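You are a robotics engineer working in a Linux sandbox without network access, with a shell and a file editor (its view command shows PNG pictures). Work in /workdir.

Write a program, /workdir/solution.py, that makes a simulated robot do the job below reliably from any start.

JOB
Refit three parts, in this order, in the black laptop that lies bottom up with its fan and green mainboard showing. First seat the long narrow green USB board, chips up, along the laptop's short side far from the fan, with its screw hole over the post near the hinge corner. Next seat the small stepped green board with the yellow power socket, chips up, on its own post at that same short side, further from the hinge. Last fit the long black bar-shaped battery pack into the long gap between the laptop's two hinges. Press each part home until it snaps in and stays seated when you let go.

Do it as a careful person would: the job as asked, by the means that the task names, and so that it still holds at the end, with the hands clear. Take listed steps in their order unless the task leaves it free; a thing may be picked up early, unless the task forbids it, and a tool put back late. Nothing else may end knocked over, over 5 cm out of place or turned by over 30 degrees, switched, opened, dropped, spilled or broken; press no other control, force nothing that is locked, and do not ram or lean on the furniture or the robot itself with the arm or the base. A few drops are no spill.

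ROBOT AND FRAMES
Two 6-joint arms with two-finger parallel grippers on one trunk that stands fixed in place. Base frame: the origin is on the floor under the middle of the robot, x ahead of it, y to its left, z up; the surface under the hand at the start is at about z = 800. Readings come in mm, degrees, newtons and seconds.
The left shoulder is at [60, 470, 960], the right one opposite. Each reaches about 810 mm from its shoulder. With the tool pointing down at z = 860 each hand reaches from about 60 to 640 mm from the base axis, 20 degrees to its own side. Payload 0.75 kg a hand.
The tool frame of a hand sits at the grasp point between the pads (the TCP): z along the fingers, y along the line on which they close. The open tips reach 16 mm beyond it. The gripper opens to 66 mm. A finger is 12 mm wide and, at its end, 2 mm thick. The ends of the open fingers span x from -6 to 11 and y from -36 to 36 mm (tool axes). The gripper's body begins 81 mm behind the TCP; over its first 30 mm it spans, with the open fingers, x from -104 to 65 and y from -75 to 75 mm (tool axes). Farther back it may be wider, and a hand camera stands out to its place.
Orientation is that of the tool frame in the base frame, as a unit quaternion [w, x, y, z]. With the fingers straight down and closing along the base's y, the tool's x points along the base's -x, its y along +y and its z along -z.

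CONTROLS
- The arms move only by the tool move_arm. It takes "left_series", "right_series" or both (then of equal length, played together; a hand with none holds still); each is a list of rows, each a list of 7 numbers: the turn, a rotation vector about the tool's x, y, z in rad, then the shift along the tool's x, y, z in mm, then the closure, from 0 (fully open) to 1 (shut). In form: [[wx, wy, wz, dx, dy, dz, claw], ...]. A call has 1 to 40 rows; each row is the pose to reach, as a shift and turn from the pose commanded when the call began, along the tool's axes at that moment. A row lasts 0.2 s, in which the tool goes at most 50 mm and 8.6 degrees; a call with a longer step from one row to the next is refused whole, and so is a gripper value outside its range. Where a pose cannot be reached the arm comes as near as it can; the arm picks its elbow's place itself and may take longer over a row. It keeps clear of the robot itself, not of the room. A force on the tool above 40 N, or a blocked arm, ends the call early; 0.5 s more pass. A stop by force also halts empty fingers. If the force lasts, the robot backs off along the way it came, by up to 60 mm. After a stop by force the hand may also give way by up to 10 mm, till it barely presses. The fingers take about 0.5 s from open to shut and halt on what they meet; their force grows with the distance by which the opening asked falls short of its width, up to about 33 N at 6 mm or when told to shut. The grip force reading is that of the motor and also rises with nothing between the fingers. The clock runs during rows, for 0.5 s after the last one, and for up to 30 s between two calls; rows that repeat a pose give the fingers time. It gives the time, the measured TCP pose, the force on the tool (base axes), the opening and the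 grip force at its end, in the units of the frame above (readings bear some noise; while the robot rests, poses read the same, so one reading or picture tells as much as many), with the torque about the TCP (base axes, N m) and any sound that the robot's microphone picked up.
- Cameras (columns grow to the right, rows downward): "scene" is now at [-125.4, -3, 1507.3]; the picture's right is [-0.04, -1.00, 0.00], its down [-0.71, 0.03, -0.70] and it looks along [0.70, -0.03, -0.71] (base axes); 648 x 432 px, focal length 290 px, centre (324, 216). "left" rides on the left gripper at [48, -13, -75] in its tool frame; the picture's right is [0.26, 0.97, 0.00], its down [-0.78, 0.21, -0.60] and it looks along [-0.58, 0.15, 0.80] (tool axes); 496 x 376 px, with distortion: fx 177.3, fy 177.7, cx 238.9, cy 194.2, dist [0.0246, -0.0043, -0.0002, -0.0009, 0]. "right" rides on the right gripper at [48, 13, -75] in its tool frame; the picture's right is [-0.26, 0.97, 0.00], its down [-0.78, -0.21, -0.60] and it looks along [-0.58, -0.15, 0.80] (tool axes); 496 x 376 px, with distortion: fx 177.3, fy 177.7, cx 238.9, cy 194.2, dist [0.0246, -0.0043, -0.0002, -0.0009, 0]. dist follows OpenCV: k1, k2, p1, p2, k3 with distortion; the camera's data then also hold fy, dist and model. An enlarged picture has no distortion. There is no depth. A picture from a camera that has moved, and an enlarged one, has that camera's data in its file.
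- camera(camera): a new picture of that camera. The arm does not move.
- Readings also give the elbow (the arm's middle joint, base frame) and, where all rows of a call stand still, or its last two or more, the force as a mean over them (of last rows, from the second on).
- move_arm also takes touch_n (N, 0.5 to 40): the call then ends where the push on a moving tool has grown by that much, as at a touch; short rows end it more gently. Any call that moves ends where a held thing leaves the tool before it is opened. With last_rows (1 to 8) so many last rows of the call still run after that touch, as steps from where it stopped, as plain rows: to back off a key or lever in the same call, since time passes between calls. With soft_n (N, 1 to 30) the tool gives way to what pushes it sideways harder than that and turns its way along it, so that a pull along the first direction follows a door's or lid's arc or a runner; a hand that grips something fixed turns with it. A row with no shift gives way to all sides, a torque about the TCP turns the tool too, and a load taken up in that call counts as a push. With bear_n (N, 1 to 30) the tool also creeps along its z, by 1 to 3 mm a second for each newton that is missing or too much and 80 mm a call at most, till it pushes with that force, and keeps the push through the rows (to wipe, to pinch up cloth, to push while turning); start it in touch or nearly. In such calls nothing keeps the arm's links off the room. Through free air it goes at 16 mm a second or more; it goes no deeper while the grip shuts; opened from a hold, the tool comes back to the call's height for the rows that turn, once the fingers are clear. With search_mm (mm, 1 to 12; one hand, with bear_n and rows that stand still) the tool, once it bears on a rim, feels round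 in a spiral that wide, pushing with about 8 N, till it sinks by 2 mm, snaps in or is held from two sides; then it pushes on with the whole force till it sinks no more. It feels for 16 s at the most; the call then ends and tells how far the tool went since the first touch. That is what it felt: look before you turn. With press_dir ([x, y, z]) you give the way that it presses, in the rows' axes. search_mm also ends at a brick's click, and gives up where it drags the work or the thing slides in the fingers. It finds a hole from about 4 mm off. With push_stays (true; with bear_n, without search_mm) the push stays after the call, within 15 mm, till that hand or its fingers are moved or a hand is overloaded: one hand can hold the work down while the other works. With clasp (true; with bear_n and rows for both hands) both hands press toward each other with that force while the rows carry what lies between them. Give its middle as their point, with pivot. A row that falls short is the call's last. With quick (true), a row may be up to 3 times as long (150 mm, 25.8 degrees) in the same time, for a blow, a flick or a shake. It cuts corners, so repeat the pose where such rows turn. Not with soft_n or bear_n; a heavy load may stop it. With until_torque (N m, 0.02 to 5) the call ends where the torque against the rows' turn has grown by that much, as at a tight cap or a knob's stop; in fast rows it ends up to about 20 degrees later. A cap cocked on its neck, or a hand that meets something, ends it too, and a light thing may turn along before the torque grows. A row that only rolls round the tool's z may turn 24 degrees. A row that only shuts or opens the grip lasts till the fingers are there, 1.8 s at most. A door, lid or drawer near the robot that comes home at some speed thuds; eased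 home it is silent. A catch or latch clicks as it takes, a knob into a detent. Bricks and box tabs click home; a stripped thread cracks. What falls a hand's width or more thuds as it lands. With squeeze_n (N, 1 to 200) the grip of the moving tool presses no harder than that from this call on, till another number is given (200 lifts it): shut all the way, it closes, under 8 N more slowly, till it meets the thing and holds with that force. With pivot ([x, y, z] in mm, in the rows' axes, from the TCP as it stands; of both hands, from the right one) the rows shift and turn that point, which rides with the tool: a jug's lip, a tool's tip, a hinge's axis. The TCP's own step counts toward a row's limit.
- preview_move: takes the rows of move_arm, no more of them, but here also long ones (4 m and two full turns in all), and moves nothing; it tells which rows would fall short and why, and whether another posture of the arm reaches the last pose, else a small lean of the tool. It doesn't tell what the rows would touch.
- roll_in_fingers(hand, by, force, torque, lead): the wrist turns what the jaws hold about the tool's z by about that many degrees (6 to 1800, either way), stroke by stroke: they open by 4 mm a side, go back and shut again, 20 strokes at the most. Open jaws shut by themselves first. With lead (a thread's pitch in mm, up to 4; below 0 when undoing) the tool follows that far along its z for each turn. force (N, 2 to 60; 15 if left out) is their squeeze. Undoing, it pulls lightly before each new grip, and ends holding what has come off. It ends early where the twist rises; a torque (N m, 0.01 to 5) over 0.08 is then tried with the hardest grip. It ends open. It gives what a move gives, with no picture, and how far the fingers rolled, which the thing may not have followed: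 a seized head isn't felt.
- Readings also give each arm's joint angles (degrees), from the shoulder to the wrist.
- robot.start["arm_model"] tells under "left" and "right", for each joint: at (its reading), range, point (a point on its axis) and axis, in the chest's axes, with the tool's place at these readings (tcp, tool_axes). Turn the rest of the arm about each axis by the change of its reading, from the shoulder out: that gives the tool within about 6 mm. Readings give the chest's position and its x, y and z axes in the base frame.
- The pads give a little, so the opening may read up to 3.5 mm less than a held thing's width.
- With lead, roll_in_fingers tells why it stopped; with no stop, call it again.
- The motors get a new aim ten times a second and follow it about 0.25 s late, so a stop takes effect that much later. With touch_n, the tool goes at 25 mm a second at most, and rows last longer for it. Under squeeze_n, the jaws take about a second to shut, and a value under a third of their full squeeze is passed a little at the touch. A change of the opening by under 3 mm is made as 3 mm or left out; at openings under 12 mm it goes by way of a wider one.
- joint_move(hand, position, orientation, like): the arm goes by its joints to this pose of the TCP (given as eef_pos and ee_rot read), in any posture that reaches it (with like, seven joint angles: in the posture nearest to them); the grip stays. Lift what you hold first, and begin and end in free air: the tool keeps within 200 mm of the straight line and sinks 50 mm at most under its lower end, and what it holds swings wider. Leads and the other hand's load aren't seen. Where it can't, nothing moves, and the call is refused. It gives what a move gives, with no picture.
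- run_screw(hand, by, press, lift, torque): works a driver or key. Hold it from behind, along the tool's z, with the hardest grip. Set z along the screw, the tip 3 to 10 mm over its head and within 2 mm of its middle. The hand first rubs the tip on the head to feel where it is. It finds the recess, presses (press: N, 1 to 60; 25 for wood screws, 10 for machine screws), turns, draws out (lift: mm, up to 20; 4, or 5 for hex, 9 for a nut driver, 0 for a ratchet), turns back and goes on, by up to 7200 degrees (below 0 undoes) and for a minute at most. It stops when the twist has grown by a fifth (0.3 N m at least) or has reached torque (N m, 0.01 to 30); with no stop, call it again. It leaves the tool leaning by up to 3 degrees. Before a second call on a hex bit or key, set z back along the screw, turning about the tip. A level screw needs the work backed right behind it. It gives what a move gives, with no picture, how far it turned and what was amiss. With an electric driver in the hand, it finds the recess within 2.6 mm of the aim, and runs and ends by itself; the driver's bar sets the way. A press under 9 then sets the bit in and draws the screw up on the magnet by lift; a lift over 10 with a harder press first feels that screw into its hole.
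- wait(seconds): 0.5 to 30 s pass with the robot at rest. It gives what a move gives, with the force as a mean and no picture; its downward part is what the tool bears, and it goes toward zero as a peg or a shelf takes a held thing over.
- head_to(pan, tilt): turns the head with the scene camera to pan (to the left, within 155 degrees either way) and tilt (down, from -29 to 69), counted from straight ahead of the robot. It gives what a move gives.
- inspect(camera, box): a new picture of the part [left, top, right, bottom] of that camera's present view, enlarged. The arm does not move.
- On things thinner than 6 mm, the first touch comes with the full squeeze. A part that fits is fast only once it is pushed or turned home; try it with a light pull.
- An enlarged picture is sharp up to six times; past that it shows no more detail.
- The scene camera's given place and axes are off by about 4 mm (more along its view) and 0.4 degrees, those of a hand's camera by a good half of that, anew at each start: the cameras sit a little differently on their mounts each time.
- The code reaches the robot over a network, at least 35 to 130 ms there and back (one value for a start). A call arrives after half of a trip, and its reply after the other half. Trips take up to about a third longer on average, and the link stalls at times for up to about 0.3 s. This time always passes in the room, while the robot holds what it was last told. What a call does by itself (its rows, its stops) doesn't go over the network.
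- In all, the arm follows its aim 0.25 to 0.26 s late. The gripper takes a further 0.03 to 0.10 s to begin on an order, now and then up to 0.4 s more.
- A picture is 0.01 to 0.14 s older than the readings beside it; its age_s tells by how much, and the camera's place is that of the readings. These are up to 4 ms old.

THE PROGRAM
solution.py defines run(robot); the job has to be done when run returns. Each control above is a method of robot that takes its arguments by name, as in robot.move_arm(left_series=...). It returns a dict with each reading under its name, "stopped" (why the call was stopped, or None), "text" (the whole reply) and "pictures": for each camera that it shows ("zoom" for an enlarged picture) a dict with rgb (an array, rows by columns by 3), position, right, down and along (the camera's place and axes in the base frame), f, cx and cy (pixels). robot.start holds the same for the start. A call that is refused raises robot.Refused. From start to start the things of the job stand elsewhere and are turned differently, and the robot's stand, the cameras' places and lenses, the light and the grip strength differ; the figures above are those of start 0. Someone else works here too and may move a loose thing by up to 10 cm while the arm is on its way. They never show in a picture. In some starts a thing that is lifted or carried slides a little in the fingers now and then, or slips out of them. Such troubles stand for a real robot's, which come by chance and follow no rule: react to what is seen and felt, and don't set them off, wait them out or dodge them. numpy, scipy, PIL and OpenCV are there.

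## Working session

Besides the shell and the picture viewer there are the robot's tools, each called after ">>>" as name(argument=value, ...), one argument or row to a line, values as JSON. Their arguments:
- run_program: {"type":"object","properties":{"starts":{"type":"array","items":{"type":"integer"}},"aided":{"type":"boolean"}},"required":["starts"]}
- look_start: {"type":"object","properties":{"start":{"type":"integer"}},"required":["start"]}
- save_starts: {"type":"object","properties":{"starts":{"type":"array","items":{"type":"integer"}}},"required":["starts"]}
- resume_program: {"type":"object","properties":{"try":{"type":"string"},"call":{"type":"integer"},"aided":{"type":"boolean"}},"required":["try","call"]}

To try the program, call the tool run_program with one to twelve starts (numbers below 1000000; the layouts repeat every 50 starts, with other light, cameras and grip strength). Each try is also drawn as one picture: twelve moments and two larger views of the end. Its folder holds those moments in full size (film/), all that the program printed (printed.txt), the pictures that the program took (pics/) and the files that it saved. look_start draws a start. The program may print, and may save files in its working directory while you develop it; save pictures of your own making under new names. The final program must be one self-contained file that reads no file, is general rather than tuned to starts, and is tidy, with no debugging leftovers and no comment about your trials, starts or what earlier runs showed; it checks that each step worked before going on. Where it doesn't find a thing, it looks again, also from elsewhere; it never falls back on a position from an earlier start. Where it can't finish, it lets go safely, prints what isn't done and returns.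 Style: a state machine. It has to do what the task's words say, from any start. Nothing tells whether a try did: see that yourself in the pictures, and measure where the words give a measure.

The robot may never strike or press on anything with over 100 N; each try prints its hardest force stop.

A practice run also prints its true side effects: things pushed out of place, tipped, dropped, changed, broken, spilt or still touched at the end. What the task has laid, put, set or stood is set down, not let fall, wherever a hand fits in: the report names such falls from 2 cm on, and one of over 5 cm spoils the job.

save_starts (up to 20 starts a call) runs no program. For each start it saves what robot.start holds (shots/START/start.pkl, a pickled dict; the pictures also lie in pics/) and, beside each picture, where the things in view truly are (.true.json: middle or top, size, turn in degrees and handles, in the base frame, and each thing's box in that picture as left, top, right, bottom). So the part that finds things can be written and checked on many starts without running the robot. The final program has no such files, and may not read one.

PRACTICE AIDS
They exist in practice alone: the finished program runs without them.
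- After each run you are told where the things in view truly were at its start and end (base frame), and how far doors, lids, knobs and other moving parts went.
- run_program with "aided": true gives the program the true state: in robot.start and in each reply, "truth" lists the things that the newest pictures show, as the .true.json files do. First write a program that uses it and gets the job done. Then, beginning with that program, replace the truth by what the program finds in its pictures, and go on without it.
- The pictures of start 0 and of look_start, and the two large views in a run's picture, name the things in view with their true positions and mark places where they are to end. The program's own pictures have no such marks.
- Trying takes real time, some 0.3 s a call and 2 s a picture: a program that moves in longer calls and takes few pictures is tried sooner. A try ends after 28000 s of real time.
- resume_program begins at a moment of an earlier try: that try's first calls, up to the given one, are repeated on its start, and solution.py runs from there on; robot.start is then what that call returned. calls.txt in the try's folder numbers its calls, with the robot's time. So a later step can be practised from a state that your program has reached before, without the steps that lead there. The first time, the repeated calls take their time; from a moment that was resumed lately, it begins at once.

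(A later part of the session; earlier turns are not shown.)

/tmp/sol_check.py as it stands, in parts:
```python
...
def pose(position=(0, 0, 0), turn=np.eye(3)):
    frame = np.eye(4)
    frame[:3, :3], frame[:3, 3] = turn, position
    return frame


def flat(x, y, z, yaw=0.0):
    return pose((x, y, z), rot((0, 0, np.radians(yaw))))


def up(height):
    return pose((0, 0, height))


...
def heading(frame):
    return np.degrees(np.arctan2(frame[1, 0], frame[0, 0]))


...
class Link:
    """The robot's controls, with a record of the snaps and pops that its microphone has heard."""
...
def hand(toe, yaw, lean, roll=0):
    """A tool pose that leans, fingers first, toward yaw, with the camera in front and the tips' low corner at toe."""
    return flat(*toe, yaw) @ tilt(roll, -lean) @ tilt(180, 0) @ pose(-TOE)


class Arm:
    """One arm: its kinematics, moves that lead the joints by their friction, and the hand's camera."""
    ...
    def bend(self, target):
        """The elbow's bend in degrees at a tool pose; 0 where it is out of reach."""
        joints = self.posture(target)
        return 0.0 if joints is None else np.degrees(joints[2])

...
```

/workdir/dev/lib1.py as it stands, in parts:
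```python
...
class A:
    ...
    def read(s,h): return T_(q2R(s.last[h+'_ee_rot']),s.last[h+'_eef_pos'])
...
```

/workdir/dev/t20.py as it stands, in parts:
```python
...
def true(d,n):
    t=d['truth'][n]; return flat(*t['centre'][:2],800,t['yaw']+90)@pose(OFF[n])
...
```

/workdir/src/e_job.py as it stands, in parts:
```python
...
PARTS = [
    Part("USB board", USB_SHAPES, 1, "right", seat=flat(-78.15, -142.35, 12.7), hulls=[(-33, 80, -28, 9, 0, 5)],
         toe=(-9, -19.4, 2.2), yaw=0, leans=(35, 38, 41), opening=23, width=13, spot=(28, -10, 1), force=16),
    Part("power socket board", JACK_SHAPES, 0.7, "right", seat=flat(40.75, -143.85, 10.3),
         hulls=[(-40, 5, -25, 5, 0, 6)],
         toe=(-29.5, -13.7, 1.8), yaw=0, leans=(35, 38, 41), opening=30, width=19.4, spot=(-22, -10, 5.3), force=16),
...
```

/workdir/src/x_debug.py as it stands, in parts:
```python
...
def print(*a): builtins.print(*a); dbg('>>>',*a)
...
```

```bash
cd /workdir && cat src/b_shapes.py src/x_debug.py; ls runs | tail -20; ls dev
```

```text
# ---------------------------------------------------------------- drawings
# A shape is (kind, tone against its surroundings, height, numbers). Paths run anticlockwise round what has that tone.
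# Laptop: origin under its middle, x away from the hinges, y toward the fan. The parts' axes are those of the laptop
# once they are seated; the origin lies under a board's screw hole and under the middle of the battery's bar.

TABS = (109.4, 92.4, 76.4, 58.5, 40.5, 25.5, 11.5, -5.5, -22.4, -42.4, -60.4, -78.4, -96.4, -111.4)
LAPTOP_SHAPES = [
    # metal plates with their holes, slots and tape
    ("path", "light", 10.1, -87.2, -146, -87.2, -164.4, -15.1, -164.4, -15.1, -131),
    ("path", "light", 10.1, -15.15, -125, -15.2, -30),
    ("path", "light", 10.1, 44.8, -109, 44.8, -38.2, 0.6, -38.2, 0.65, -118),
    ("path", "light", 10.1, 18, -122.35, 44.8, -122.35),
    ("path", "light", 10.2, 46, -142.8, 55.85, -142.3, 55.85, -136.1, -0.3, -136.15, -0.3, -164.35, 10.9, -164.35,
     10.9, -156.35, 19.7, -156.35, 19.7, -164.35, 33.85, -164.35, 33.85, -146),
    ("path", "light", 10.2, 46, -121.35, 55.85, -121.3, 55.85, -110.15, 46, -110.1),
    *[("disc", "dark", 10.3, x, y, 1.5) for x, y in ((25.8, -159.25), (5.8, -159.25), (50.75, -139.2), (50.75, -114.25))],
    *[("box", "dark", 10.05, x - 3.3, x + 3.3, y - 1.2, y + 1.2)
      for x in (-35.25, -53.7, -72.2) for y in (-56.4, -75.35, -94.35, -113.3)],
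    *[("disc", "dark", 10.2, x, y, 1.25) for x in (-35.2, -72.2) for y in (-65.9, -103.8)],
    ("box", "dark", 10.1, -83.2, -80.4, 40.65, 52.35),
    ("box", "dark", 10.6, 31.65, 38.2, -121.3, -115.1),
    ("box", "dark", 11.2, -48.15, -40.2, -133.25, -121.35),
    ("path", "dark", 10.2, 16.8, -97.8, 24.25, -114.45, 30, -111.9, 22.1, -94.25),
    # the row of tabs along the battery gap
    *[("disc", "dark", 10.4, -88.25, y, 1.45) for y in TABS],
    *[("path", "light", 10.5, -90.8, y + 2.5, -90.8, y - 2.5) for y in TABS],
    *[("path", "light", 10.05, -85.3, a - 5, -85.3, b + 5) for a, b in zip(TABS, TABS[1:])],
    # stickers, hinge plate, posts
    ("loop", "light", 9.7, 96.4, -150.3, 79.8, -151.15, 79.6, -146.9, 59.35, -147.95, 59.85, -157.5, 73.9, -156.8,
     74.1, -161.05, 96.9, -159.85),
    ("loop", "light", 9.8, 79.8, -64.65, 69.85, -65.5, 71.65, -85.75, 81.55, -84.9),
    ("box", "light", 17.15, -99.6, -84.5, -141.85, -123.4),
    ("disc", "light", 11.3, -6.25, -151.25, 1.3),
    *[("disc", "light", z, x, y, 1.95) for x, y, z in (
        (-78.15, -142.35, 12.5), (-101.15, -156.35, 12.5), (-4.75, -159.25, 12.5), (9.8, -149.75, 14.4),
        (16.8, -164.75, 10.25), (40.75, -143.85, 14.4), (70.75, -115.2, 16.9))],
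    # mainboard and fan
    *[("disc", "light", 13.7, *disc) for disc in (
        (-44.85, 55.05, 2.85), (-47.8, 3.55, 2.85), (81.4, -2.35, 4.45), (34.45, 80.55, 2.85), (-70.8, 62, 3.1),
        (-22.4, 68.05, 3.05), (16.15, -3.4, 4.3), (-72.75, -18.4, 2.85))],
    *[("box", "light", 15.35, *box) for box in (
        (-66.45, -58.3, 61.7, 66.2), (-71.6, -62.95, -10.05, -5.95), (-25.4, -5.2, -6.9, -2))],
    ("loop", "light", 13.8, 39.2, 68.5, 27.2, 68.85, 25.9, 25.65, 37.7, 25.15),
    ("loop", "light", 13.8, 51.1, 58.45, 41.5, 57.8, 44.85, 10.65, 54.35, 11.3),
    ("box", "light", 13.7, 28.35, 37.85, -7, 21.25),
    ("disc", "dark", 18.8, -33.5, 110.95, 23.55),
]
USB_SHAPES = [
    ("disc", "light", 1.0, 0, 0, 3.45), ("disc", "dark", 1.0, 0, 0, 1.1),
    ("disc", "light", 1.0, 73.5, -16.85, 4.25), ("disc", "dark", 1.0, 73.5, -16.85, 1.05),
    ("box", "light", 1.75, 68.5, 75.65, -11.85, -5.65),
    ("path", "light", 1.1, 57, -20.95, 66.15, -20.9, 69, -13.8, 66.15, -11.75, 66.1, -5.7, 55.7, -5.75),
    ("loop", "light", 1.0, -0.8, 4.95, -4.15, 6.6, -4.2, 3.3),
    ("box", "light", 2.75, 7.35, 21.15, 0, 6.05), ("box", "light", 2.75, 23, 30.45, 0, 6.05),
    ("path", "light", 1.0, 10, -23.7, 32.4, -23.65, 32.4, -17),
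    ("path", "light", 1.0, 31.6, -17, 31.6, -22.8, 10, -22.85),
    ("box", "light", 5.5, -16, -1.85, -26.65, -12.15),
    ("box", "light", 1.8, -25.8, -22.6, -15.1, -12.9), ("box", "light", 1.8, -22.7, -21.35, -18.5, -16.25),
    ("box", "light", 1.55, -18.7, -16.45, -8.5, -6.65),
    ("path", "green", 0.8, 57, -22.1, 78.3, -22, 78.3, -4.55, 37.25, -4.65, 37.15, 8.25, -5.6, 8.1, -5.6, -3.85,
     -32, -3.95, -32.05, -10.15, -28.1, -10.25, -28.05, -22.2, -18, -22.2),
    ("path", "green", 0.8, 0, -24.1, 44, -24.1),
]
JACK_SHAPES = [
    ("disc", "light", 5.35, 0, 0, 2.85), ("disc", "dark", 5.35, 0, 0, 1.1),
    ("disc", "light", 5.3, -31.5, -8.5, 1.95), ("disc", "light", 5.3, -36, -8.5, 1.95),
    ("disc", "light", 5.4, -13.1, -2.5, 1.45),
    ("box", "light", 6.05, -34, -28.5, -16.15, -11.45), ("box", "dark", 6.4, -33.15, -29.35, -15.3, -12.25),
    ("box", "light", 6.25, -3.05, 1.1, -6.45, -2.85),
    ("box", "light", 6.8, -19.2, -10.6, -0.2, 2.75),
    ("box", "warm", 5.8, -38.05, -20.9, -24.1, -19.4),
    ("path", "green", 5.15, -19.8, -18.85, -18, -11.45, -13, -7, 4.05, -7, 4.05, 3.75, -21.1, 3.7, -22.05, -3.35,
     -39.05, -3.4, -38.95, -18.7),
]
BATTERY_SHAPES = [
    # the outlines of the words on the label
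    ("disc", "light", 18.1, -0.95, 17.25, 1.75),
    *[("path", "light", 18.1, *path) for path in (
        (1.65, 54.35, -2.7, 56.1), (-2.65, 50.2, -2.65, 30.8), (0.75, 31, 0.7, 46.5), (-2.2, 30.75, 0.2, 30.6),
        (1.7, 26.75, -2.7, 26.7, -2.75, 23.7), (-2.6, 12.2, 0.2, 12.2), (-2.7, 10.2, -2.7, 7.2),
        (1.6, -2.8, -2.65, -4.7), (-2.6, -5.7, 1.65, -7.5),
        (-2.7, -9, -2.65, -21.75, -1.55, -22.55, 1, -22.55, 1.8, -21.5, 1.75, -10), (0.7, -24.35, -2.6, -24.3),
        (-2.6, -36.55, 0.2, -36.55), (-2.65, -39, -2.7, -45.2), (1.85, -45, 1.85, -39), (1.65, -46.65, -2.6, -48.05),
        (-2.6, -55.8, 0.2, -55.8))],
    # the slots of the plug
    *[("path", "dark", 10.8, 20.3, y - 0.5, 24.7, y - 0.5) for y in np.linspace(3.9, 22.05, 8)],
    *[("path", "dark", 10.8, 24.7, y + 0.5, 20.3, y + 0.5) for y in np.linspace(3.9, 22.05, 8)],
]


import pickle, time, builtins
np.set_printoptions(suppress=True, precision=2, linewidth=200)
_log=open('log.txt','w',buffering=1); FITS=[]; NPIC=[0]; TNOW=[0]
def dbg(*a): builtins.print(*a,file=_log)
def print(*a): builtins.print(*a); dbg('>>>',*a)
def six(T): return np.r_[T[:3,3],np.degrees(rotvec(T))].round(2)
def _wrap(cls,name,after=None,before=None):
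    f=getattr(cls,name)
    def g(self,*a,**k):
        if before: before(self,*a,**k)
        r=f(self,*a,**k)
        if after: after(self,r,*a,**k)
        return r
    g.__name__=name; setattr(cls,name,g)
def _pic(self,r,data): self.rgb=data['rgb']; NPIC[0]+=1; self.n=NPIC[0]; self.im=None
_wrap(Picture,'__init__',_pic)
def _call(self,r,control,**k):
    TNOW[0]=r.get('t',TNOW[0])
    o=[l for l in r['text'].split('\n') if not l.startswith(('left_','chest ','head pan','right_','t:','right joints','left joints','stops so'))] if control=='move_arm' else []
    if o or r.get('heard') or r.get('stopped'): dbg('   !!',TNOW[0],control,o,r.get('heard'),r.get('stopped'))
_wrap(Link,'__call__',_call)
def draw(picture, model, place, im=None, k=1):
    if im is None: im = cv2.resize((255*(picture.rgb/255)**.7*(.6+.4*picture.mask[...,None])).astype(np.uint8), None, fx=k, fy=k, interpolation=cv2.INTER_CUBIC)
    place=inv(picture.camera)@place
    f = edges(picture, model, place, 2)
    if f is None: return im
    seen, targets, across, strength = f
    px = picture.pixels(apply(place, model.points[seen])); miss = np.linalg.norm(targets - px, axis=1)
    for p, m, s in zip(px, miss, strength):
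        u,v=np.round((p+.5)*k-.5).astype(int)
        im[max(v-(k>1),0):v+1,max(u-(k>1),0):u+1]=((0,255,255) if m<1 and s>.05 else (255,0,0))
    return im
_refine=refine; LAST=[]
def refine(picture,model,*a,**k):
    r=_refine(picture,model,*a,**k); LAST.append(r); return r
_find=Thing.match; SH={}
def _f(self,picture,guess,*a,**k):
    LAST.clear(); t=time.time()
    try: return _find(self,picture,guess,*a,**k)
    finally:
        share,place=max(LAST,key=lambda e:e[0]); SH[self.name]='%.2f'%share+('*%d'%len(LAST) if len(LAST)>1 else '')
        if len(LAST)>1: dbg('      search',self.name,picture.n,np.round([l[0] for l in LAST],2),'off',six(inv(guess)@place),'%.1fs'%(time.time()-t))
        picture.im=draw(picture,self.model,place,picture.im); cv2.putText(picture.im,str(picture.n),(4,30),0,.5,(255,0,255),1)
        cv2.imwrite('v%03d.jpg'%picture.n,picture.im[...,::-1],[1,90])
        FITS.append((picture.n,self.name,share,inv(picture.camera)@place,picture.f,picture.centre,np.packbits(picture.mask)))
Thing.match=_f
for _s in 'prepare survey approach grasp carry land release inspect press next_part recover finish put_back relay'.split():
    if hasattr(Job,_s): _wrap(Job,_s,before=lambda self,_s=_s: dbg('==',_s,TNOW[0],self.todo[0].name if self.todo else ''))
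_wrap(Job,'spot',lambda self,r,thing,*a: dbg('spot',thing.name,NPIC[0],None if r is None else six(r),'%.2f'%LAST[-1][0]))
_wrap(Job,'choose_lean',lambda self,r,place: dbg('lean',self.lean,[round(self.arm.bend(f@hand(self.part.toe,self.part.yaw,self.lean))) for f in (place,self.seat)]))
def _sg(self,r):
    A=self.arm; dbg(NPIC[0],'g',SH[self.part.name],(apply(inv(self.place)@A.pose,TOE)-self.part.toe).round(1),six(inv(r[0])@A.pose)[3:].round(1),'F',A.force,A.opening)
_wrap(Job,'sight_grasp',_sg)
def _sb(self,r,*a,**k):
    A=self.arm; e=inv(self.seat)@self.place; c=self.part.hulls[0].mean(0)
    dbg(NPIC[0],'s',SH[self.part.name],SH['laptop'],(apply(e,c)-c).round(1),six(e)[3:].round(1),'mis %.1f'%r[0],'toe',apply(inv(self.place)@A.pose,TOE).round(1),'F',A.force,A.opening)
_wrap(Job,'sight_both',_sb)
_wrap(Arm,'lean_on',lambda self,r,aim,force: dbg('   push',round(np.linalg.norm(force)),'F',self.force,apply(self.pose,TOE).round(1)))
_wrap(Arm,'calibrate',lambda self,r: dbg('cal',self.side,r,'%.2f'%LAST[-1][0],six(LAST[-1][1])))
_run=run
def run(robot):
    try: _run(robot)
    finally: pickle.dump(FITS,open('fits.pkl','wb')); dbg('end',TNOW[0])
014_start7
015_start5
016_start5
017_start0
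017_start1
017_start10
017_start11
017_start12
017_start2
017_start3
017_start4
017_start6
017_start7
017_start8
017_start9
018_start5
019_start0
019_start1
019_start3
019_start5
ba.pkl
ba.py
batposes.pkl
fitmodel.py
kin.py
lib0.py
lib1.py
m.pkl
mont.py
plot.py
recon.py
sfm.py
shapes.py
shapes0.py
shapes1.pkl
sw_470.pkl
sw_555.pkl
sw_bat.pkl
sw_bay.pkl
sw_right.pkl
t1.py
t10.py
t11.py
t12.py
t13.py
t14.py
t15.py
t16.py
t17.py
t18.py
t19.py
t2.py
t20.py
t3.py
t4.py
t5.py
t6.py
t7.py
t8.py
t9.py
vis.py
```

```bash
cd /workdir && ./lg 019 1 | head -150; ls runs/019_start1 | head -30; ls runs/019_start1/film
```

```text
== prepare 0 usb
cal left True 0.97 [-0.76 1.53 -0.11 -0.05 -0.01 0.09]
cal right True 0.98 [4.22 -0.4 -4.87 0.1 0 -0.17]
== survey 7.7 usb
spot laptop 4 [476.37 111.63 800 0 0 2.96] 0.93
spot usb 6 [391.94 -89.6 800 0 0 -0.28] 0.84
spot jack 7 [551.76 -81.54 800 0 0 -0.21] 0.79
spot bat 9 [280.58 203.09 800 0 0 -0.34] 0.87
== approach 9.1 usb
lean 35 [105, 91]
 search usb 10 [0.07 0.79 0.79 0.33] off [-5.21 -10.85 -4.66 -1.35 1.44 -0.45] 0.2s
== grasp 25.0 usb
11 g 0.80 [3.5 8.7 57.5] [1.5 1.4 0.1] F [0.09 1.31 4.9] 22.6
12 g 0.82 [-1.3 0.2 14.8] [0.2 0 -0.1] F [1.22 3.19 5.02] 22.6
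13 g 0.83 [-1 0 7.8] [0 -0.2 -0.2] F [-4.41 -5.55 5.56] 22.6
14 g 0.83 [-0.7 0.4 5.5] [0.1 -0.2 -0.1] F [-2.39 -3.72 5.65] 22.6
15 g 0.83 [-0.5 -0 2.5] [-0.1 -0.1 -0.4] F [-3.69 -6.09 4.66] 22.6
16 g 0.83 [-0.3 0.1 -0.4] [-0 -0.1 0.1] F [-4.26 -6.53 5.03] 22.6
17 g 0.81 [-0.3 -0 -0.8] [-0.1 0.1 -0.2] F [-4.73 -7.61 4.68] 13.0
== carry 35.9 usb
 search laptop 18 [0.14 0.21 0.21 0.73] off [-5.39 -12.17 -9.52 -1.02 1.79 -0.29] 0.3s
18 s 0.73 0.73*4 [3.7 9.7 27] [0.1 -0.5 0.2] mis 10.4 toe [-9.3 -19.4 1.4] F [-6.98 -14.74 1.89] 13.0
== land 40.0 usb
19 s 0.72 0.96 [3.6 9.4 27.6] [0.2 -0.3 0.2] mis 10.1 toe [-9.3 -19.4 1.4] F [-6.98 -14.74 1.89] 13.0
20 s 0.69 0.95 [-1.6 -0 15.2] [0.2 0.5 0.2] mis 1.6 toe [-9.3 -19.4 1.3] F [-1.59 -3.62 -2.87] 13.0
21 s 0.69 0.96 [-0.8 -0 7.4] [-0 -0.2 0.4] mis 0.8 toe [-9.3 -19.4 1.2] F [1.54 2.59 5.54] 13.0
22 s 0.71 0.96 [-0.3 -0.1 3.1] [-0 -0.3 0.2] mis 0.3 toe [-9.3 -19.3 1.3] F [-6.13 -10.59 4.84] 13.0
23 s 0.70 0.96 [0.3 0.4 1] [0.2 -0.4 0.2] mis 0.5 toe [-9.3 -19.4 1.3] F [-5.73 -7.72 5.97] 13.0
 push 4 F [-1.68 -1.73 8.72] [394.4 -65.7 809.7]
 push 7 F [-4.13 -8.21 11.04] [394.5 -65.8 809.6]
 push 10 F [-5.57 -9.12 14.1] [394.5 -65.8 809.7]
 push 13 F [0.29 1.17 17.56] [394.5 -65.9 809.7]
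 push 16 F [1.64 4.41 21.44] [394.7 -65.8 809.5]
== release 59.1 usb
== inspect 63.7 usb
24 s 0.72 0.96 [0.3 -0.1 -0] [0.1 0.1 -2.4] mis 1.6 toe [-8.6 -19.1 27.9] F [0.94 0.57 0.07] 33.0
== press 66.8 usb
25 s 0.71 0.96 [0.3 -0.1 -0.1] [-0.3 -0.1 -2.4] mis 1.6 toe [27.2 -10.7 13.9] F [-9.21 -15.44 2.45] 33.0
 push 4 F [-1.67 -2.57 8.98] [429.7 -53.8 808.8]
 !! 83.0 move_arm ['heard: snap'] snap None
 push 7 F [0.21 2.05 12.57] [429.9 -53.8 808.7]
== inspect 86.3 usb
26 s 0.69 0.95 [0 -0 -0.1] [-0.2 -0.1 -2.4] mis 1.5 toe [28.7 -9.8 25.6] F [-1.86 -4.98 -0.2] 33.0
== next_part 88.8 usb
== approach 90.7 jack
lean 35 [78, 74]
 search jack 27 [0.07 0.72 0.72 0.72] off [-7.03 -8.95 -4.9 -0.98 1.12 -0.08] 0.2s
== grasp 95.9 jack
28 g 0.72 [7.8 7.2 58.8] [1 1.2 -0] F [-2.26 -2.55 4.26] 30.1
29 g 0.72 [-1.8 0.7 16.3] [1.1 0.4 0.2] F [5.77 7.16 -0.76] 30.1
30 g 0.72 [-0.2 0 8.7] [0.5 -0.1 0.4] F [-4.65 -3.89 -0.73] 30.1
31 g 0.70 [0.5 -1.2 3.9] [-0 0.1 -0.2] F [-9.66 -10.69 4.3] 30.1
32 g 0.72 [-0.3 -1 -1] [-0.1 -0.4 -0.3] F [-12.03 -12.87 4.37] 30.1
33 g 0.71 [-0.3 -0.1 -1.2] [1 -0.3 0.4] F [-12.64 -13.6 3.43] 19.5
== carry 112.7 jack
34 s 0.66 0.84 [-1.1 -0.3 29.3] [-1.8 -0.1 0] mis 1.2 toe [-29.8 -13.8 0.5] F [-12.77 -16.99 1.34] 19.5
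== land 116.7 jack
35 s 0.67 0.83 [-1.1 -0.2 29.4] [-1.9 -0 0] mis 1.1 toe [-29.8 -13.8 0.4] F [-12.77 -16.99 1.34] 19.5
36 s 0.67 0.87 [-1.2 0.4 15.4] [-0 -0.2 0.2] mis 1.3 toe [-29.8 -13.8 0.6] F [1.6 3.73 5.53] 19.5
37 s 0.63 0.81 [0.2 -0.9 7.5] [-0.5 0.1 0.1] mis 0.9 toe [-29.8 -13.7 0.3] F [-11.71 -14.31 3.72] 19.5
38 s 0.67 0.83 [0.3 0.6 5.1] [0.2 0.1 0.2] mis 0.7 toe [-29.8 -13.7 0.4] F [-3.24 -3.13 4.74] 19.5
39 s 0.63 0.83 [-0 0.5 1.6] [0 0.4 -0.4] mis 0.5 toe [-29.8 -13.7 0.6] F [-2.63 -3.21 4.5] 19.5
 push 4 F [-4.11 -5 7.55] [491.2 -54.9 807]
 push 7 F [-1.33 -1.26 10.21] [491.1 -54.9 806.8]
 !! 127.7 move_arm ['heard: snap'] snap None
 push 10 F [-1.82 -3.58 12.08] [491.4 -54.8 806.1]
 !! 129.0 move_arm ['heard: pop'] pop None
== release 129.0 jack
== inspect 133.6 jack
40 s 0.74 0.84 [-0.1 -0.1 1.5] [0 -1.6 -2.3] mis 0.8 toe [-29 -14.6 23.9] F [-2.44 -3.93 -0.71] 39.5
== press 136.5 jack
41 s 0.74 0.83 [0 -0 1.1] [0 -1.8 -2.5] mis 0.7 toe [-22.1 -9.5 21.6] F [-0.18 1.91 -0.87] 39.5
 push 4 F [-3.98 -4.94 9.11] [498.7 -50.3 811.7]
 !! 153.5 move_arm ['heard: snap'] snap None
 push 7 F [-1.59 -1.82 12.95] [498.6 -50.9 810.7]
== inspect 156.8 jack
42 s 0.65 0.82 [-0.1 0.1 -0.1] [-0 -0.4 -2.4] mis 0.8 toe [-21.8 -9.9 29.9] F [-4.59 -6.55 -0.82] 40.0
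== next_part 159.3 jack
== approach 167.7 bat
lean 25 [134, 104]
 search bat 43 [0.17 0.82 0.57 0.37] off [-4.33 -4.6 1.66 -0.25 1.58 1.71] 0.1s
== grasp 176.7 bat
44 g 0.82 [1.9 3.5 53] [0.9 -0.3 2.1] F [0.62 -0.73 6.69] 36.0
45 g 0.86 [-1.2 -1.4 17.4] [0 -0 0.4] F [2.2 -0.11 6.14] 36.0
46 g 0.85 [0 -0.4 8.6] [0.1 0.3 0.2] F [1.06 -1.4 5.93] 36.0
47 g 0.85 [-0.9 0.7 4.3] [-0.4 -0.1 -0.1] F [-6.14 5.35 4.06] 36.0
48 g 0.85 [-0.4 0.1 1.4] [-0.4 -0.1 -0.2] F [-6.88 6.87 5.5] 36.0
49 g 0.85 [0.2 -0.5 0] [-0.4 -0 -0.1] F [-4.73 5.24 5.57] 36.0
50 g 0.84 [-0.3 -0.5 0] [-0.2 -0.1 0] F [-2.04 2.74 4.95] 18.9
== carry 187.1 bat
 search laptop 51 [0.25 0.93 0.45 0.39] off [-5.09 0.2 1.61 -0.69 -0.52 1.51] 0.3s
51 s 0.91 0.93*4 [4.6 1.9 25.1] [0.4 2.4 -1.6] mis 5.0 toe [-0.3 -5.5 7.9] F [-9.87 9.62 -0.73] 18.9
== land 191.8 bat
52 s 0.91 0.93 [4.7 1.9 25.1] [0.3 2.5 -1.6] mis 5.1 toe [-0.2 -5.4 7.9] F [-9.87 9.62 -0.73] 18.9
53 s 0.91 0.93 [0.3 -0.7 15.8] [-0.1 -0.4 0.2] mis 0.7 toe [-0.2 -5.4 7.9] F [9.83 -10.04 -8.58] 18.9
54 s 0.91 0.92 [0.2 -0.7 7.8] [-0.1 0.1 -0.1] mis 0.7 toe [-0.2 -5.5 7.9] F [2.5 -1.97 -2.98] 18.9
55 s 0.91 0.92 [1.2 -0.5 6.4] [-0.1 0 0.1] mis 1.3 toe [-0.2 -5.4 7.9] F [-2.61 1.38 2.69] 18.9
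56 s 0.91 0.92 [0.3 -0.5 6.4] [-0.1 0.3 -0.2] mis 0.6 toe [-0.2 -5.5 7.9] F [3.41 -4.17 -3.24] 18.9
 search laptop 57 [0 0.92 0.23 0] off [-0.37 0.29 -0.23 0.01 0.02 -0.08] 0.1s
57 s 0.91 0.92*4 [0.2 -0.4 6] [0.2 0.5 -0.3] mis 0.6 toe [-0.2 -5.5 7.9] F [-5.14 4.48 4.52] 18.9
58 s 0.91 0.92 [0.4 -0.8 5.9] [0.1 0.5 -0.3] mis 0.9 toe [-0.1 -5.5 7.9] F [-4.41 4.17 7.44] 18.7
59 s 0.91 0.92 [0.7 -1.2 6] [0.1 0.7 -0.3] mis 1.4 toe [-0.1 -5.5 7.9] F [-5.38 4.61 6.79] 18.7
 search laptop 60 [0 0 0.29 0 0 0 0 0 0.29 0] off [-0.89 9.56 1.59 -0.48 0.51 -0.65] 0.4s
>>> land: the laptop is not where it was
== recover 206.9 bat
== put_back 206.9 bat
== recover 217.9 bat
== survey 230.0 bat
spot laptop 62 [476.4 111.65 800 0 0 2.95] 0.85
spot bat 64 [281.03 202.94 800 0 0 -0.64] 0.87
== approach 231.2 bat
lean 25 [134, 104]
 search bat 65 [0.15 0.81 0.58 0.36] off [-3.85 -4.55 1.6 -0.12 1.5 1.61] 0.2s
== grasp 243.1 bat
66 g 0.82 [2.3 4.2 54.6] [1.1 -0.5 2.2] F [0.24 -0.74 6.44] 35.7
67 g 0.86 [0.3 -1.6 17.2] [0.1 0.5 0.2] F [1.54 -1.77 -1.79] 35.7
68 g 0.86 [-0.4 -0 8.5] [-0.1 0 0.4] F [-0.05 -0.67 -2.56] 35.7
69 g 0.85 [0.8 0.4 5.6] [0.2 -0.2 -0.3] F [-0.93 2.08 5.09] 35.7
70 g 0.85 [0.1 -0.5 2.3] [-0 -0.1 -0.3] F [-0.82 2.4 4.66] 35.7
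71 g 0.85 [-0.6 -0.3 -1] [-0.3 -0.2 -0.3] F [-2.1 1.6 5.64] 35.7
72 g 0.84 [-0.2 -0.7 -0.8] [-0.1 0.1 -0.2] F [-0.81 0.74 6.3] 18.9
== carry 256.2 bat
 search laptop 73 [0.29 0.92 0.4 0.24] off [-4.82 0.13 1.72 -0.76 -0.49 1.58] 0.4s
73 s 0.90 0.92*4 [3.2 5.8 20] [1.2 2.8 -1.7] mis 6.6 toe [-0.2 -5.6 7] F [-9.16 9.08 0.38] 18.9
== land 261.0 bat
74 s 0.91 0.91 [3.1 5.6 19.9] [1.2 2.8 -1.8] mis 6.4 toe [-0.2 -5.6 7] F [-9.16 9.08 0.38] 18.9
 search laptop 75 [0 0 0.32 0 0 0 0 0 0.29 0] off [-1.61 10.2 1.73 -0.14 0.45 -0.43] 0.3s
>>> land: the laptop is not where it was
== recover 269.4 bat
== put_back 269.4 bat
== recover 282.7 bat
== survey 294.7 bat
spot laptop 77 [476.4 111.65 800 0 0 2.95] 0.85
spot bat 79 [280.67 203.15 800 0 0 -1.03] 0.86
== approach 295.9 bat
lean 25 [134, 104]
 search bat 80 [0.15 0.82 0.59 0.57] off [-4.25 -4.6 1.89 -0.24 1.47 1.66] 0.2s
== grasp 308.4 bat
81 g 0.82 [3 3.7 51.7] [1.2 -0.6 2] F [2.45 0.41 5.14] 35.7
82 g 0.85 [-0.9 -1.1 17.3] [-0.2 0.5 -0.1] F [-0.16 -1.83 -3.42] 35.7
83 g 0.85 [-0.3 -0.3 9.4] [-0.2 -0.1 -0.3] F [2.1 0.23 6.2] 35.7
84 g 0.85 [-1 0.2 6.2] [-0.5 -0.3 -0.4] F [-5.38 4.8 4.26] 35.7
85 g 0.85 [-0.4 -0.2 2.7] [-0.5 -0.3 -0.1] F [-4.65 3.39 5.36] 35.7
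86 g 0.86 [0.9 0.6 -0] [-0.4 -0.5 0.1] F [-3.69 3.44 5.39] 35.7
87 g 0.84 [-0.3 0.5 -0] [-0.3 -0.3 0.2] F [-0.9 1.51 5.14] 18.9
== carry 320.3 bat
 search laptop 88 [0.28 0.92 0.41 0.3] off [-4.86 0.27 1.49 -0.68 -0.39 1.62] 0.5s
88 s 0.91 0.92*4 [5.1 4.5 22.2] [0.8 2.4 -1.5] mis 6.8 toe [-0.2 -4.5 7.9] F [-10.43 8.82 -0.3] 18.9
== land 325.2 bat
89 s 0.91 0.90 [5.2 4.4 22.2] [0.8 2.4 -1.5] mis 6.8 toe [-0.2 -4.5 7.9] F [-10.43 8.82 -0.3] 18.9
calls.txt
film
film.png
fits.pkl
log.txt
pics
printed.txt
solution.py
v004.jpg
v006.jpg
v007.jpg
v009.jpg
v010.jpg
v011.jpg
v012.jpg
v013.jpg
v014.jpg
v015.jpg
v016.jpg
v017.jpg
v018.jpg
v019.jpg
v020.jpg
v021.jpg
v022.jpg
v023.jpg
v024.jpg
v025.jpg
v026.jpg
v027.jpg
00_0s.png
01_21s.png
02_46s.png
03_69s.png
04_92s.png
05_117s.png
06_139s.png
07_177s.png
08_220s.png
09_274s.png
10_329s.png
11_386s.png
```

View /workdir/start0/pics/000_scene.png

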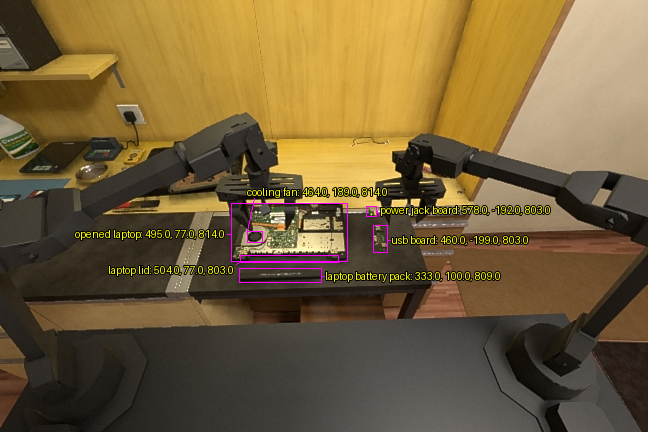

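```bash
cd /workdir && ./lg 019 1 | tail -n +150 | head -60; cat dev/mont.py; python3 dev/mont.py 2 1.3 runs/019_start1/v0{23,26,39,42,56,59}.jpg
```

```text
89 s 0.91 0.90 [5.2 4.4 22.2] [0.8 2.4 -1.5] mis 6.8 toe [-0.2 -4.5 7.9] F [-10.43 8.82 -0.3] 18.9
90 s 0.89 0.93 [0.8 -0.7 15.3] [0.1 0.2 -0] mis 1.0 toe [-0.2 -4.5 7.9] F [2.04 -0.77 -3.74] 18.9
91 s 0.90 0.92 [0.2 -1 7.5] [-0.1 -0.1 0] mis 1.0 toe [-0.2 -4.5 7.9] F [3.04 -2.63 -3.09] 18.9
92 s 0.90 0.93 [0.7 -0.8 5.9] [0 -0.1 0.2] mis 1.1 toe [-0.2 -4.5 7.9] F [-1.44 1.17 3.6] 18.9
 search laptop 93 [0 0 0.28 0 0 0 0 0.6 0.27 0.16] off [0.04 -1.36 -6.34 -3.05 1.89 -0.32] 0.3s
93 s 0.90 0.60*10 [-0.4 -0.9 8.5] [3.2 -1.8 0.6] mis 1.5 toe [-0.2 -4.5 7.9] F [-1.9 1.6 -3.76] 18.9
 search laptop 94 [0 0 0.29 0 0 0.29 0 0.51 0.16 0.25] off [0.12 -1.13 -5.44 -4.2 0.6 -0.19] 0.3s
94 s 0.92 0.51*10 [-0.6 -2.5 13.8] [6.8 -1.1 0.5] mis 2.9 toe [-0.2 -4.7 7.8] F [6.91 -7.46 -1.42] 18.7
 search laptop 95 [0.54 0.92 0.22 0] off [0.39 3.05 11.13 7.55 -2.51 0.72] 0.1s
95 s 0.70 0.92*4 [-0.4 -1.2 1.7] [-7.4 2.6 1.1] mis 2.9 toe [-0.1 -4.7 7.2] F [-6.46 3.96 7.54] 18.7
96 s 0.91 0.91 [1.6 0 6.7] [1.2 -0.1 -1.8] mis 3.1 toe [-0.2 -4.9 7.5] F [-0.08 -1.15 1.03] 18.7
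97 s 0.91 0.92 [0.2 -0.5 6.7] [-0.1 0.4 -0.8] mis 1.1 toe [-0.2 -4.9 7.5] F [0.19 1.6 -0.76] 18.7
98 s 0.90 0.92 [0.5 -0.3 6] [0.1 0.5 -0.4] mis 0.8 toe [-0.2 -4.9 7.5] F [-8.34 8.67 7.65] 18.7
99 s 0.91 0.92 [0.7 -0.5 6.1] [0.1 0.6 -0.3] mis 0.9 toe [-0.2 -4.9 7.4] F [-6.38 6.01 9.9] 18.7
 push 4 F [1.29 1.28 15.49] [364.8 98.2 821]
 push 7 F [3.46 -0.61 18.21] [364.8 97.9 820.9]
 push 10 F [-1.16 2.3 16.7] [364.6 98.1 820.8]
 push 13 F [3.06 -2.68 20.74] [364.5 98 820.7]
 push 16 F [-2.2 1.39 20.32] [364.2 98.4 820.3]
 !! 368.0 move_arm ['heard: snap'] snap None
 push 19 F [2.59 -3.82 19.44] [362.6 100.2 814.5]
== release 369.3 bat
== inspect 373.8 bat
100 s 0.74 0.95 [0.2 0.7 1.8] [-0.3 0.2 -0.3] mis 0.7 toe [-0.3 -4.8 28.5] F [2.18 -1.75 -8.31] 45.8
== next_part 375.9 bat
== finish 377.8 
>>> All three parts are seated.
end 386.2
import sys
from PIL import Image, ImageDraw
def mont(files,out,cols=2,scale=1.0):
    ims=[Image.open(f).convert('RGB') if isinstance(f,str) else Image.fromarray(f) for f in files]
    ims=[i.resize((int(i.width*scale),int(i.height*scale)),Image.LANCZOS) for i in ims]
    w=max(i.width for i in ims);h=max(i.height for i in ims)
    W=Image.new('RGB',(w*cols,h*((len(ims)+cols-1)//cols)))
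    for k,i in enumerate(ims):
        W.paste(i,((k%cols)*w,(k//cols)*h))
        if isinstance(files[k],str): ImageDraw.Draw(W).text(((k%cols)*w+3,(k//cols)*h+3),'/'.join(files[k].split('/')[-3:]),fill=(255,0,255))
    W.save(out)
if __name__=='__main__':
    mont(sys.argv[3:],'/workdir/pics/m.png',int(sys.argv[1]),float(sys.argv[2]))
```

View /workdir/pics/m.png

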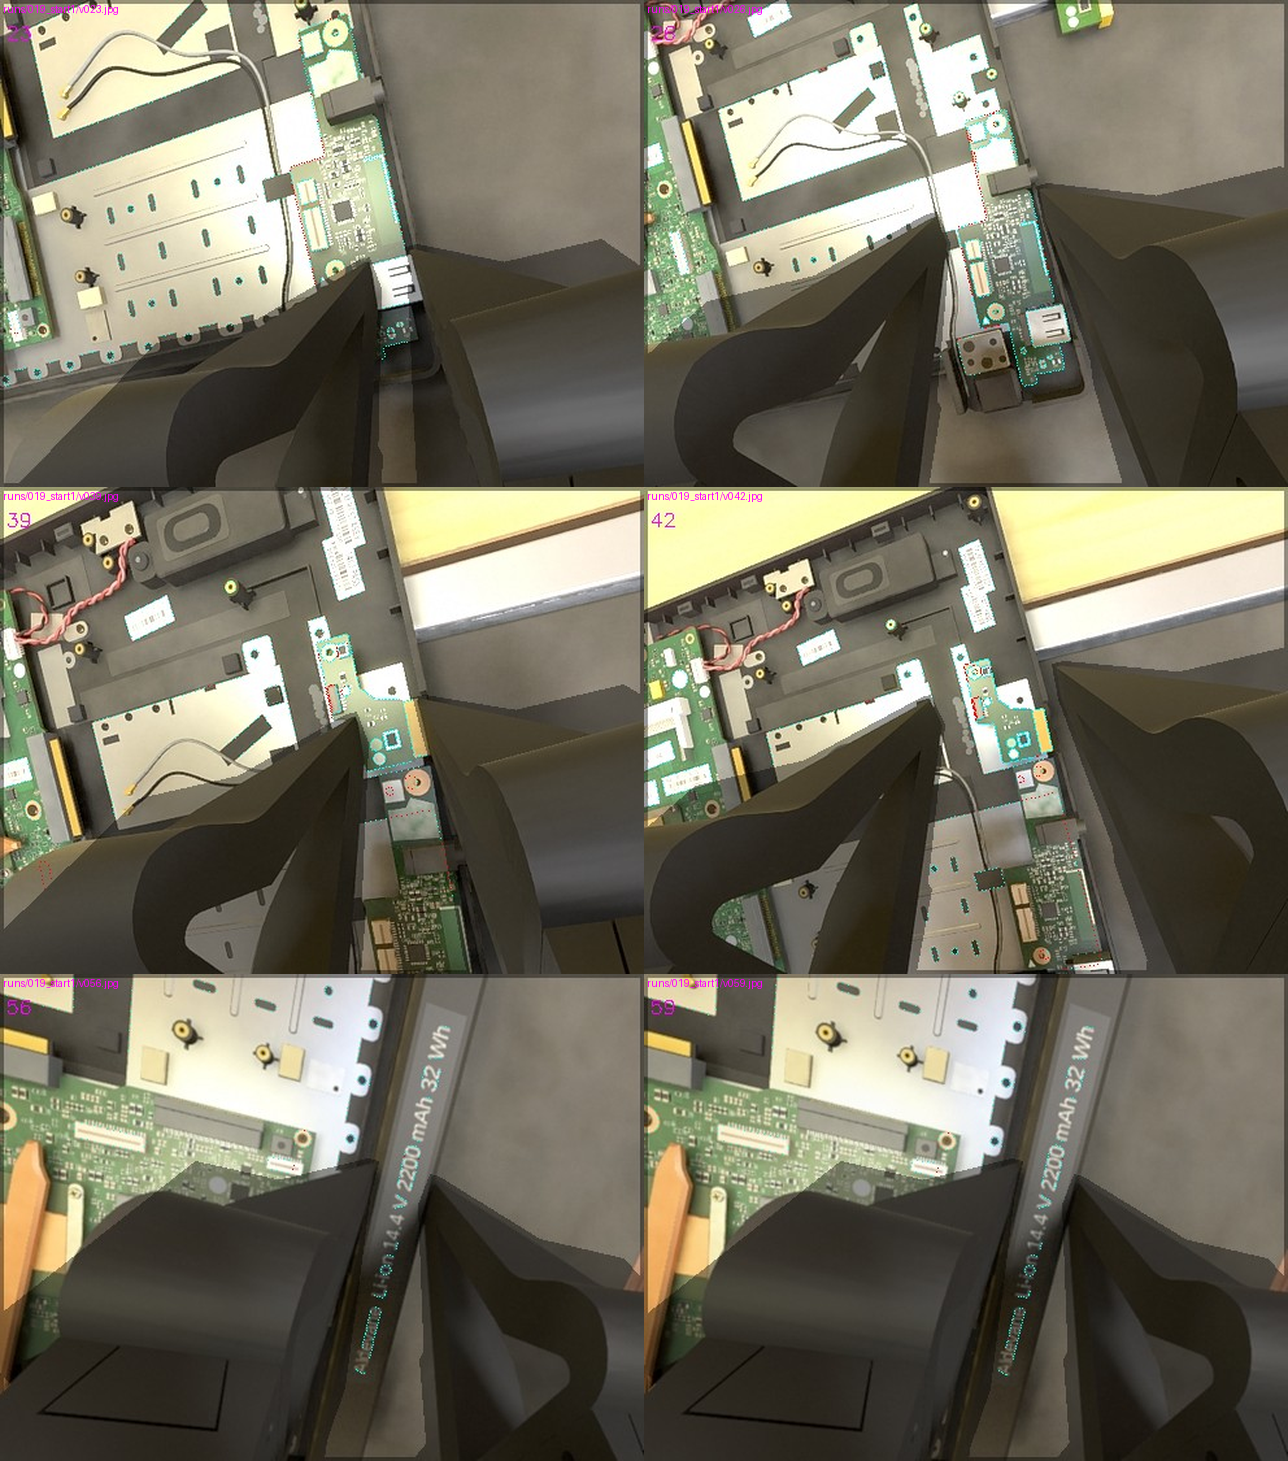

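```bash
cd /workdir && ls shots | tr '\n' ' '; ls shots/3 shots/3/pics; python3 - <<'E'
import json,glob
print(open(glob.glob('shots/3/pics/*scene*.true.json')[0]).read()[:1500])
E
cat src/exp4.py; tail -30 dev/t19.py
```

```text
0 1 10 11 12 13 14 15 16 17 18 19 2 3 4 5 6 7 8 9 shots/3:
pics
start.pkl

shots/3/pics:
000_left.json
000_left.png
000_left.true.json
000_right.json
000_right.png
000_right.true.json
000_scene.json
000_scene.png
000_scene.true.json
{"time_s": 0.0, "things": [{"name": "opened laptop", "centre": [534.0, 197.0, 814.0], "size": [340.0, 236.0, 14.0], "yaw": -93.0, "tilt": 0, "foot_top_z": [807.0, 821.0], "box": [243, 232, 361, 295]}, {"name": "laptop battery pack", "centre": [333.0, 200.0, 809.0], "size": [226.0, 35.0, 18.0], "yaw": -90.0, "tilt": 0, "foot_top_z": [800.0, 818.0], "box": [248, 301, 328, 322]}, {"name": "usb board", "centre": [460.0, -99.0, 803.0], "size": [34.0, 110.0, 6.0], "yaw": -90.0, "tilt": 0, "foot_top_z": [800.0, 806.0], "box": [390, 275, 403, 305]}, {"name": "black aerial lead", "centre": [529.0, 98.0, 811.0], "corners": [[548.0, 131.0, 811.0], [541.0, 148.0, 811.0], [489.0, 72.0, 811.0], [525.0, 72.0, 811.0]], "top_z": 811.0}, {"name": "grey aerial lead", "centre": [535.0, 95.0, 811.0], "corners": [[559.0, 123.0, 811.0], [549.0, 144.0, 811.0], [489.0, 71.0, 811.0], [519.0, 69.0, 811.0]], "top_z": 811.0}, {"name": "cooling fan", "centre": [506.0, 310.0, 814.0], "moves": "turns", "axis": [0.0, 0.0, 1.0], "pivot": [506.0, 310.0, 814.0], "now": -0.0, "shut_open": [0.0, 360.0], "box": [263, 253, 277, 262]}, {"name": "laptop lid", "centre": [543.0, 197.0, 803.0], "handles": [[652.0, 192.0, 803.0]], "moves": "turns", "axis": [0.05, 1.0, 0.0], "pivot": [423.0, 202.0, 806.0], "now": -0.0, "shut_open": [0.0, 135.0], "box": [251, 248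, 360, 294]}, {"name": "power jack board", "centre": [578.0, -92.0, 803.0], "size": [28.0, 43.0, 7.0], "yaw": -90.0, "tilt": 0, "foot_top_z": [800.0, 807.0]}, {"na

def run(robot):
    L,R=Arm(robot,'left'),Arm(robot,'right')
    T={t['name']:t for t in robot.start['truth']}
    for A,y in ((L,380),(R,-330)):
        A.swing(flat(430,y,1040,180)@tilt(180,0)@tilt(0,-55)); e=A.eye; f=A.calibrate(); print(A.side,'%.2f'%f.share,six(inv(e)@A.eye))
    robot.head_to(pan=0,tilt=50)
    lens=robot.camera(camera='scene')['pictures']['scene']; cam=Picture(lens).camera
    out={'full':lens}
    def look(tag,point,zoom):
        rows, columns = lens["rgb"].shape[:2]
        x, y, z = apply(inv(cam), point)
        half = np.array([columns, rows]) / zoom / 2
        middle = np.array([x, y]) / max(z, 1) * lens["f"] + (lens["cx"], lens["cy"])
        middle = np.clip(middle, half, (columns, rows) - half)
        box = [int(v) for v in (*(middle - half), *(middle + half))]
        r=robot.inspect(camera='scene', box=box)
        out[tag]=r["pictures"]["zoom"]
        for t in r['truth']: T[t['name']]=t
    look('over',(480,30,800),2); look('l',(450,170,800),3); look('r',(480,-170,800),3)
    for n,z in (('opened laptop',4.5),('usb board',6),('power jack board',6),('laptop battery pack',6)):
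        look(n,T[n]['centre'],z)
    out['truth']=T
    pickle.dump(out,open('scene.pkl','wb'))
import sys,pickle; sys.path.insert(0,'dev')
from fitmodel import *
from mont import mont
b=pickle.load(open('dev/batposes.pkl','rb'))
S=[
 ("path","light",18, 1.7,54.4,-2.6,56.2),
 ("path","light",18, -2.7,50.2,-2.7,30.8),
 ("path","light",18, 0.8,31,0.8,46.5),
 ("path","light",18, -2.2,30.5,0.2,30.5),
 ("path","light",18, 1.7,26.65,-2.65,26.65,-2.65,23.7),
 ("disc","light",18,-1,17.2,1.7),
 ("path","light",18,-2.6,12.2,0.2,12.2),
 ("path","light",18,-2.7,10.2,-2.7,7.2),
 ("path","light",18,1.7,-3.0,-2.6,-4.8),("path","light",18,-2.6,-5.7,1.7,-7.4),
 ("path","light",18,-2.7,-9,-2.7,-21.8,-1.6,-22.5,1,-22.5,1.9,-21.5,1.9,-10),
 ("path","light",18,0.7,-24.3,-2.6,-24.3),("path","light",18,-2.6,-36.6,0.2,-36.6),
 ("path","light",18,-2.75,-39,-2.75,-45.2),("path","light",18,1.9,-45,1.9,-39),
 ("path","light",18,1.7,-46.8,-2.6,-48),("path","light",18,-2.6,-55.9,0.2,-55.9),
 ("box","light",18,-6.4,5.6,-60,60),
 ("path","either",17.5,8.5,-112.5,8.5,0),("path","either",17.5,8.5,26,8.5,112.5),("path","either",17.5,-8.5,112.5,-8.5,-112.5),
 ("path","either",17.5,8,112.7,-8,112.7),("path","either",17.5,-8,-112.7,8,-112.7),
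 ("path","either",11.5,11,1.8,25,1.8,25,24,11,24),
]+[("path","dark",11.5,20.3,y-.4,24.7,y-.4) for y in np.linspace(3.8,21.9,8)]+[("path","dark",11.5,24.7,y+.4,20.3,y+.4) for y in np.linspace(3.8,21.9,8)]
obs=[[Picture(p),M] for p,M in b]
S=fitmodel(S,1.,obs,iters=(2.5,2,2,2),camsig=(.2,.1),faint=.05)
m=Model(S,1.)
fits=[refine(p,m,M,M,[5]*6) for p,M in obs]
print(np.round([f.share for f in fits],2))
for f,(p,M) in zip(fits,b): e=inv(M)@f.place; print(e[:3,3].round(2),np.degrees(rotvec(e)).round(2))
mont([draw(o[0],m,f.place,k=2)[:, 150:850] for o,f in list(zip(obs,fits))[8:]],'pics/m.png',2,1)
```

```bash
cd /workdir && cat > dev/reach.py <<'E'
import sys,pickle,json; sys.path.insert(0,'/tmp')
import numpy as np
exec(''.join(open(f'/workdir/src/{n}.py').read() for n in 'a_head b_shapes c_vision d_arm e_job'.split()))
class R: pass
def layout(s):
    r=R(); r.start=pickle.load(open(f'/workdir/shots/{s}/start.pkl','rb'))
    T={}
    for c in ('scene','left','right'):
        for t in json.load(open(f'/workdir/shots/{s}/pics/000_{c}.true.json'))['things']: T[t['name']]=t
    link=Link(r); arms={k:Arm(link,k) for k in ('left','right')}
    P={}
    if 'opened laptop' in T:
        t=T['opened laptop']; P['lap']=flat(*t['centre'][:2],800,t['yaw']+90)
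    for k,n,c in (('usb','usb board',(23,-9.5)),('jack','power jack board',(-17.5,-10.3)),('bat','laptop battery pack',(8,0))):
        if n in T: t=T[n]; P[k]=flat(*t['centre'][:2],800,t['yaw']+90)@pose((-c[0],-c[1],0))
    if 'usb' not in P and 'jack' in P: P['usb']=pose((-118-17.5-23,-7-.8,0))@P['jack']
    if 'jack' not in P and 'usb' in P: P['jack']=pose((118+17.5+23,7+.8,0))@P['usb']
    return arms,P
if __name__=='__main__':
  for s in range(20):
    arms,P=layout(s); A=arms['right']; U,J,B=PARTS
    if 'lap' not in P: print(s,'?'); continue
    L=P['lap']
    def b(A,f,p,toe,lean,roll=0,yaw=None): return '%3d'%A.bend(f@hand(toe,p.yaw if yaw is None else yaw,lean,roll))
    print('%2d'%s,'lap %3d %3d %3d'%(L[0,3],L[1,3],heading(L)),'usb',*[b(A,L@U.seat,U,U.toe,l) for l in (35,41)],'up',b(A,up(25)@L@U.seat,U,U.toe,41),'spot',b(A,L@U.seat,U,U.spot,41),b(A,L@U.seat,U,U.spot,41,0,30),'| jack pick',*[b(A,P['jack'],J,J.toe,l) for l in (35,41)] if 'jack' in P else '',
      'seat',*[b(A,L@J.seat,J,J.toe,l) for l in (35,41)],'up',b(A,up(22)@L@J.seat,J,J.toe,41),'roll',b(A,L@J.seat,J,J.toe,41,6),b(A,L@J.seat,J,J.toe,41,-6),'left',b(arms['left'],L@J.seat,J,J.toe,41),'| bat',*[b(arms['left'],L@B.seat,B,B.toe,l) for l in (25,35)])
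E
python3 dev/reach.py
```

```text
 0 lap 495  77  -1 usb  95  97 up  97 spot  90 103 | jack pick  88  93 seat  77  81 up  80 roll  85  76 left   0 | bat  94 100
 1 lap 470 110   3 usb  92  95 up  94 spot  87 100 | jack pick  79  83 seat  73  77 up  77 roll  81  72 left  28 | bat 105 111
 2 lap 523 130  -3 usb  75  78 up  77 spot  69  87 | jack pick  78  83 seat  52  58 up  57 roll  64  50 left  37 | bat  97 102
 3 lap 534 197  -3 usb  46  50 up  49 spot  34  65 | jack pick  66  71 seat   0   0 up   0 roll   0   0 left  64 | bat 104 107
 4 lap 599  88  12 usb  75  80 up  80 spot  67  73 | jack pick  64  70 seat  26  41 up  41 roll  47  35 left   0 | bat  69  78
 5 lap 461  73 -10 usb  93  94 up  94 spot  89 107 | jack pick  90  94 seat  84  86 up  85 roll  91  81 left  43 | bat 100 105
 6 lap 518 128  12 usb  83  87 up  86 spot  76  85 | jack pick  66  71 seat  51  58 up  58 roll  63  53 left   0 | bat  97 104
 7 lap 513  98  -3 usb  86  88 up  88 spot  80  96 | jack pick  78  83 seat  67  71 up  70 roll  76  65 left   0 | bat  94 100
 8 lap 574  79   9 usb  83  88 up  87 spot  76  83 | jack pick  75  80 seat  49  57 up  56 roll  61  52 left   0 | bat  75  83
 9 lap 569 102  -9 usb  70  72 up  72 spot  64  83 | jack pick  64  70 seat  48  53 up  53 roll  60  44 left   0 | bat  80  85
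10 lap 520 130  15 usb  82  87 up  86 spot  75   0 | jack pick  66  71 seat  47  55 up  55 roll  60  50 left   0 | bat  97 104
11 lap 606  41  19 usb  80  86 up  85 spot  73  72 | jack pick  74  80 seat  34  47 up  46 roll  49  44 left   0 | bat  50  65
12 lap 578 112   8 usb  74  79 up  78 spot  66  77 | jack pick  64  69 seat  32  44 up  43 roll  50  36 left   0 | bat  81  88
13 lap 511 154   0 usb  71  75 up  74 spot  65  83 | jack pick  78  83 seat  45  52 up  51 roll  59  43 left  48 | bat 104 108
14 lap 591  79  19 usb  76  82 up  82 spot  69  70 | jack pick  63  69 seat   0  40 up  40 roll  44  36 left   0 | bat  67  78
15 lap 491 102  -1 usb  89  92 up  91 spot  84  99 | jack pick  78  83 seat  71  75 up  74 roll  80  70 left   0 | bat  99 105
16 lap 539 162   2 usb  65  69 up  68 spot  57  75 | jack pick  48  56 seat  24  37 up  36 roll  46   0 left  37 | bat  99 104
17 lap 491 111  -8 usb  81  83 up  83 spot  77  95 | jack pick  90  94 seat  67  71 up  70 roll  76  64 left  50 | bat 101 105
18 lap 548 153  -6 usb  59  63 up  62 spot  52  75 | jack pick  48  56 seat  26  37 up  36 roll  47   0 left  48 | bat  94  98
19 lap 480 135  10 usb  87  91 up  90 spot  81  92 | jack pick  79  83 seat  61  67 up  66 roll  71  62 left   0 | bat 106 113
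```

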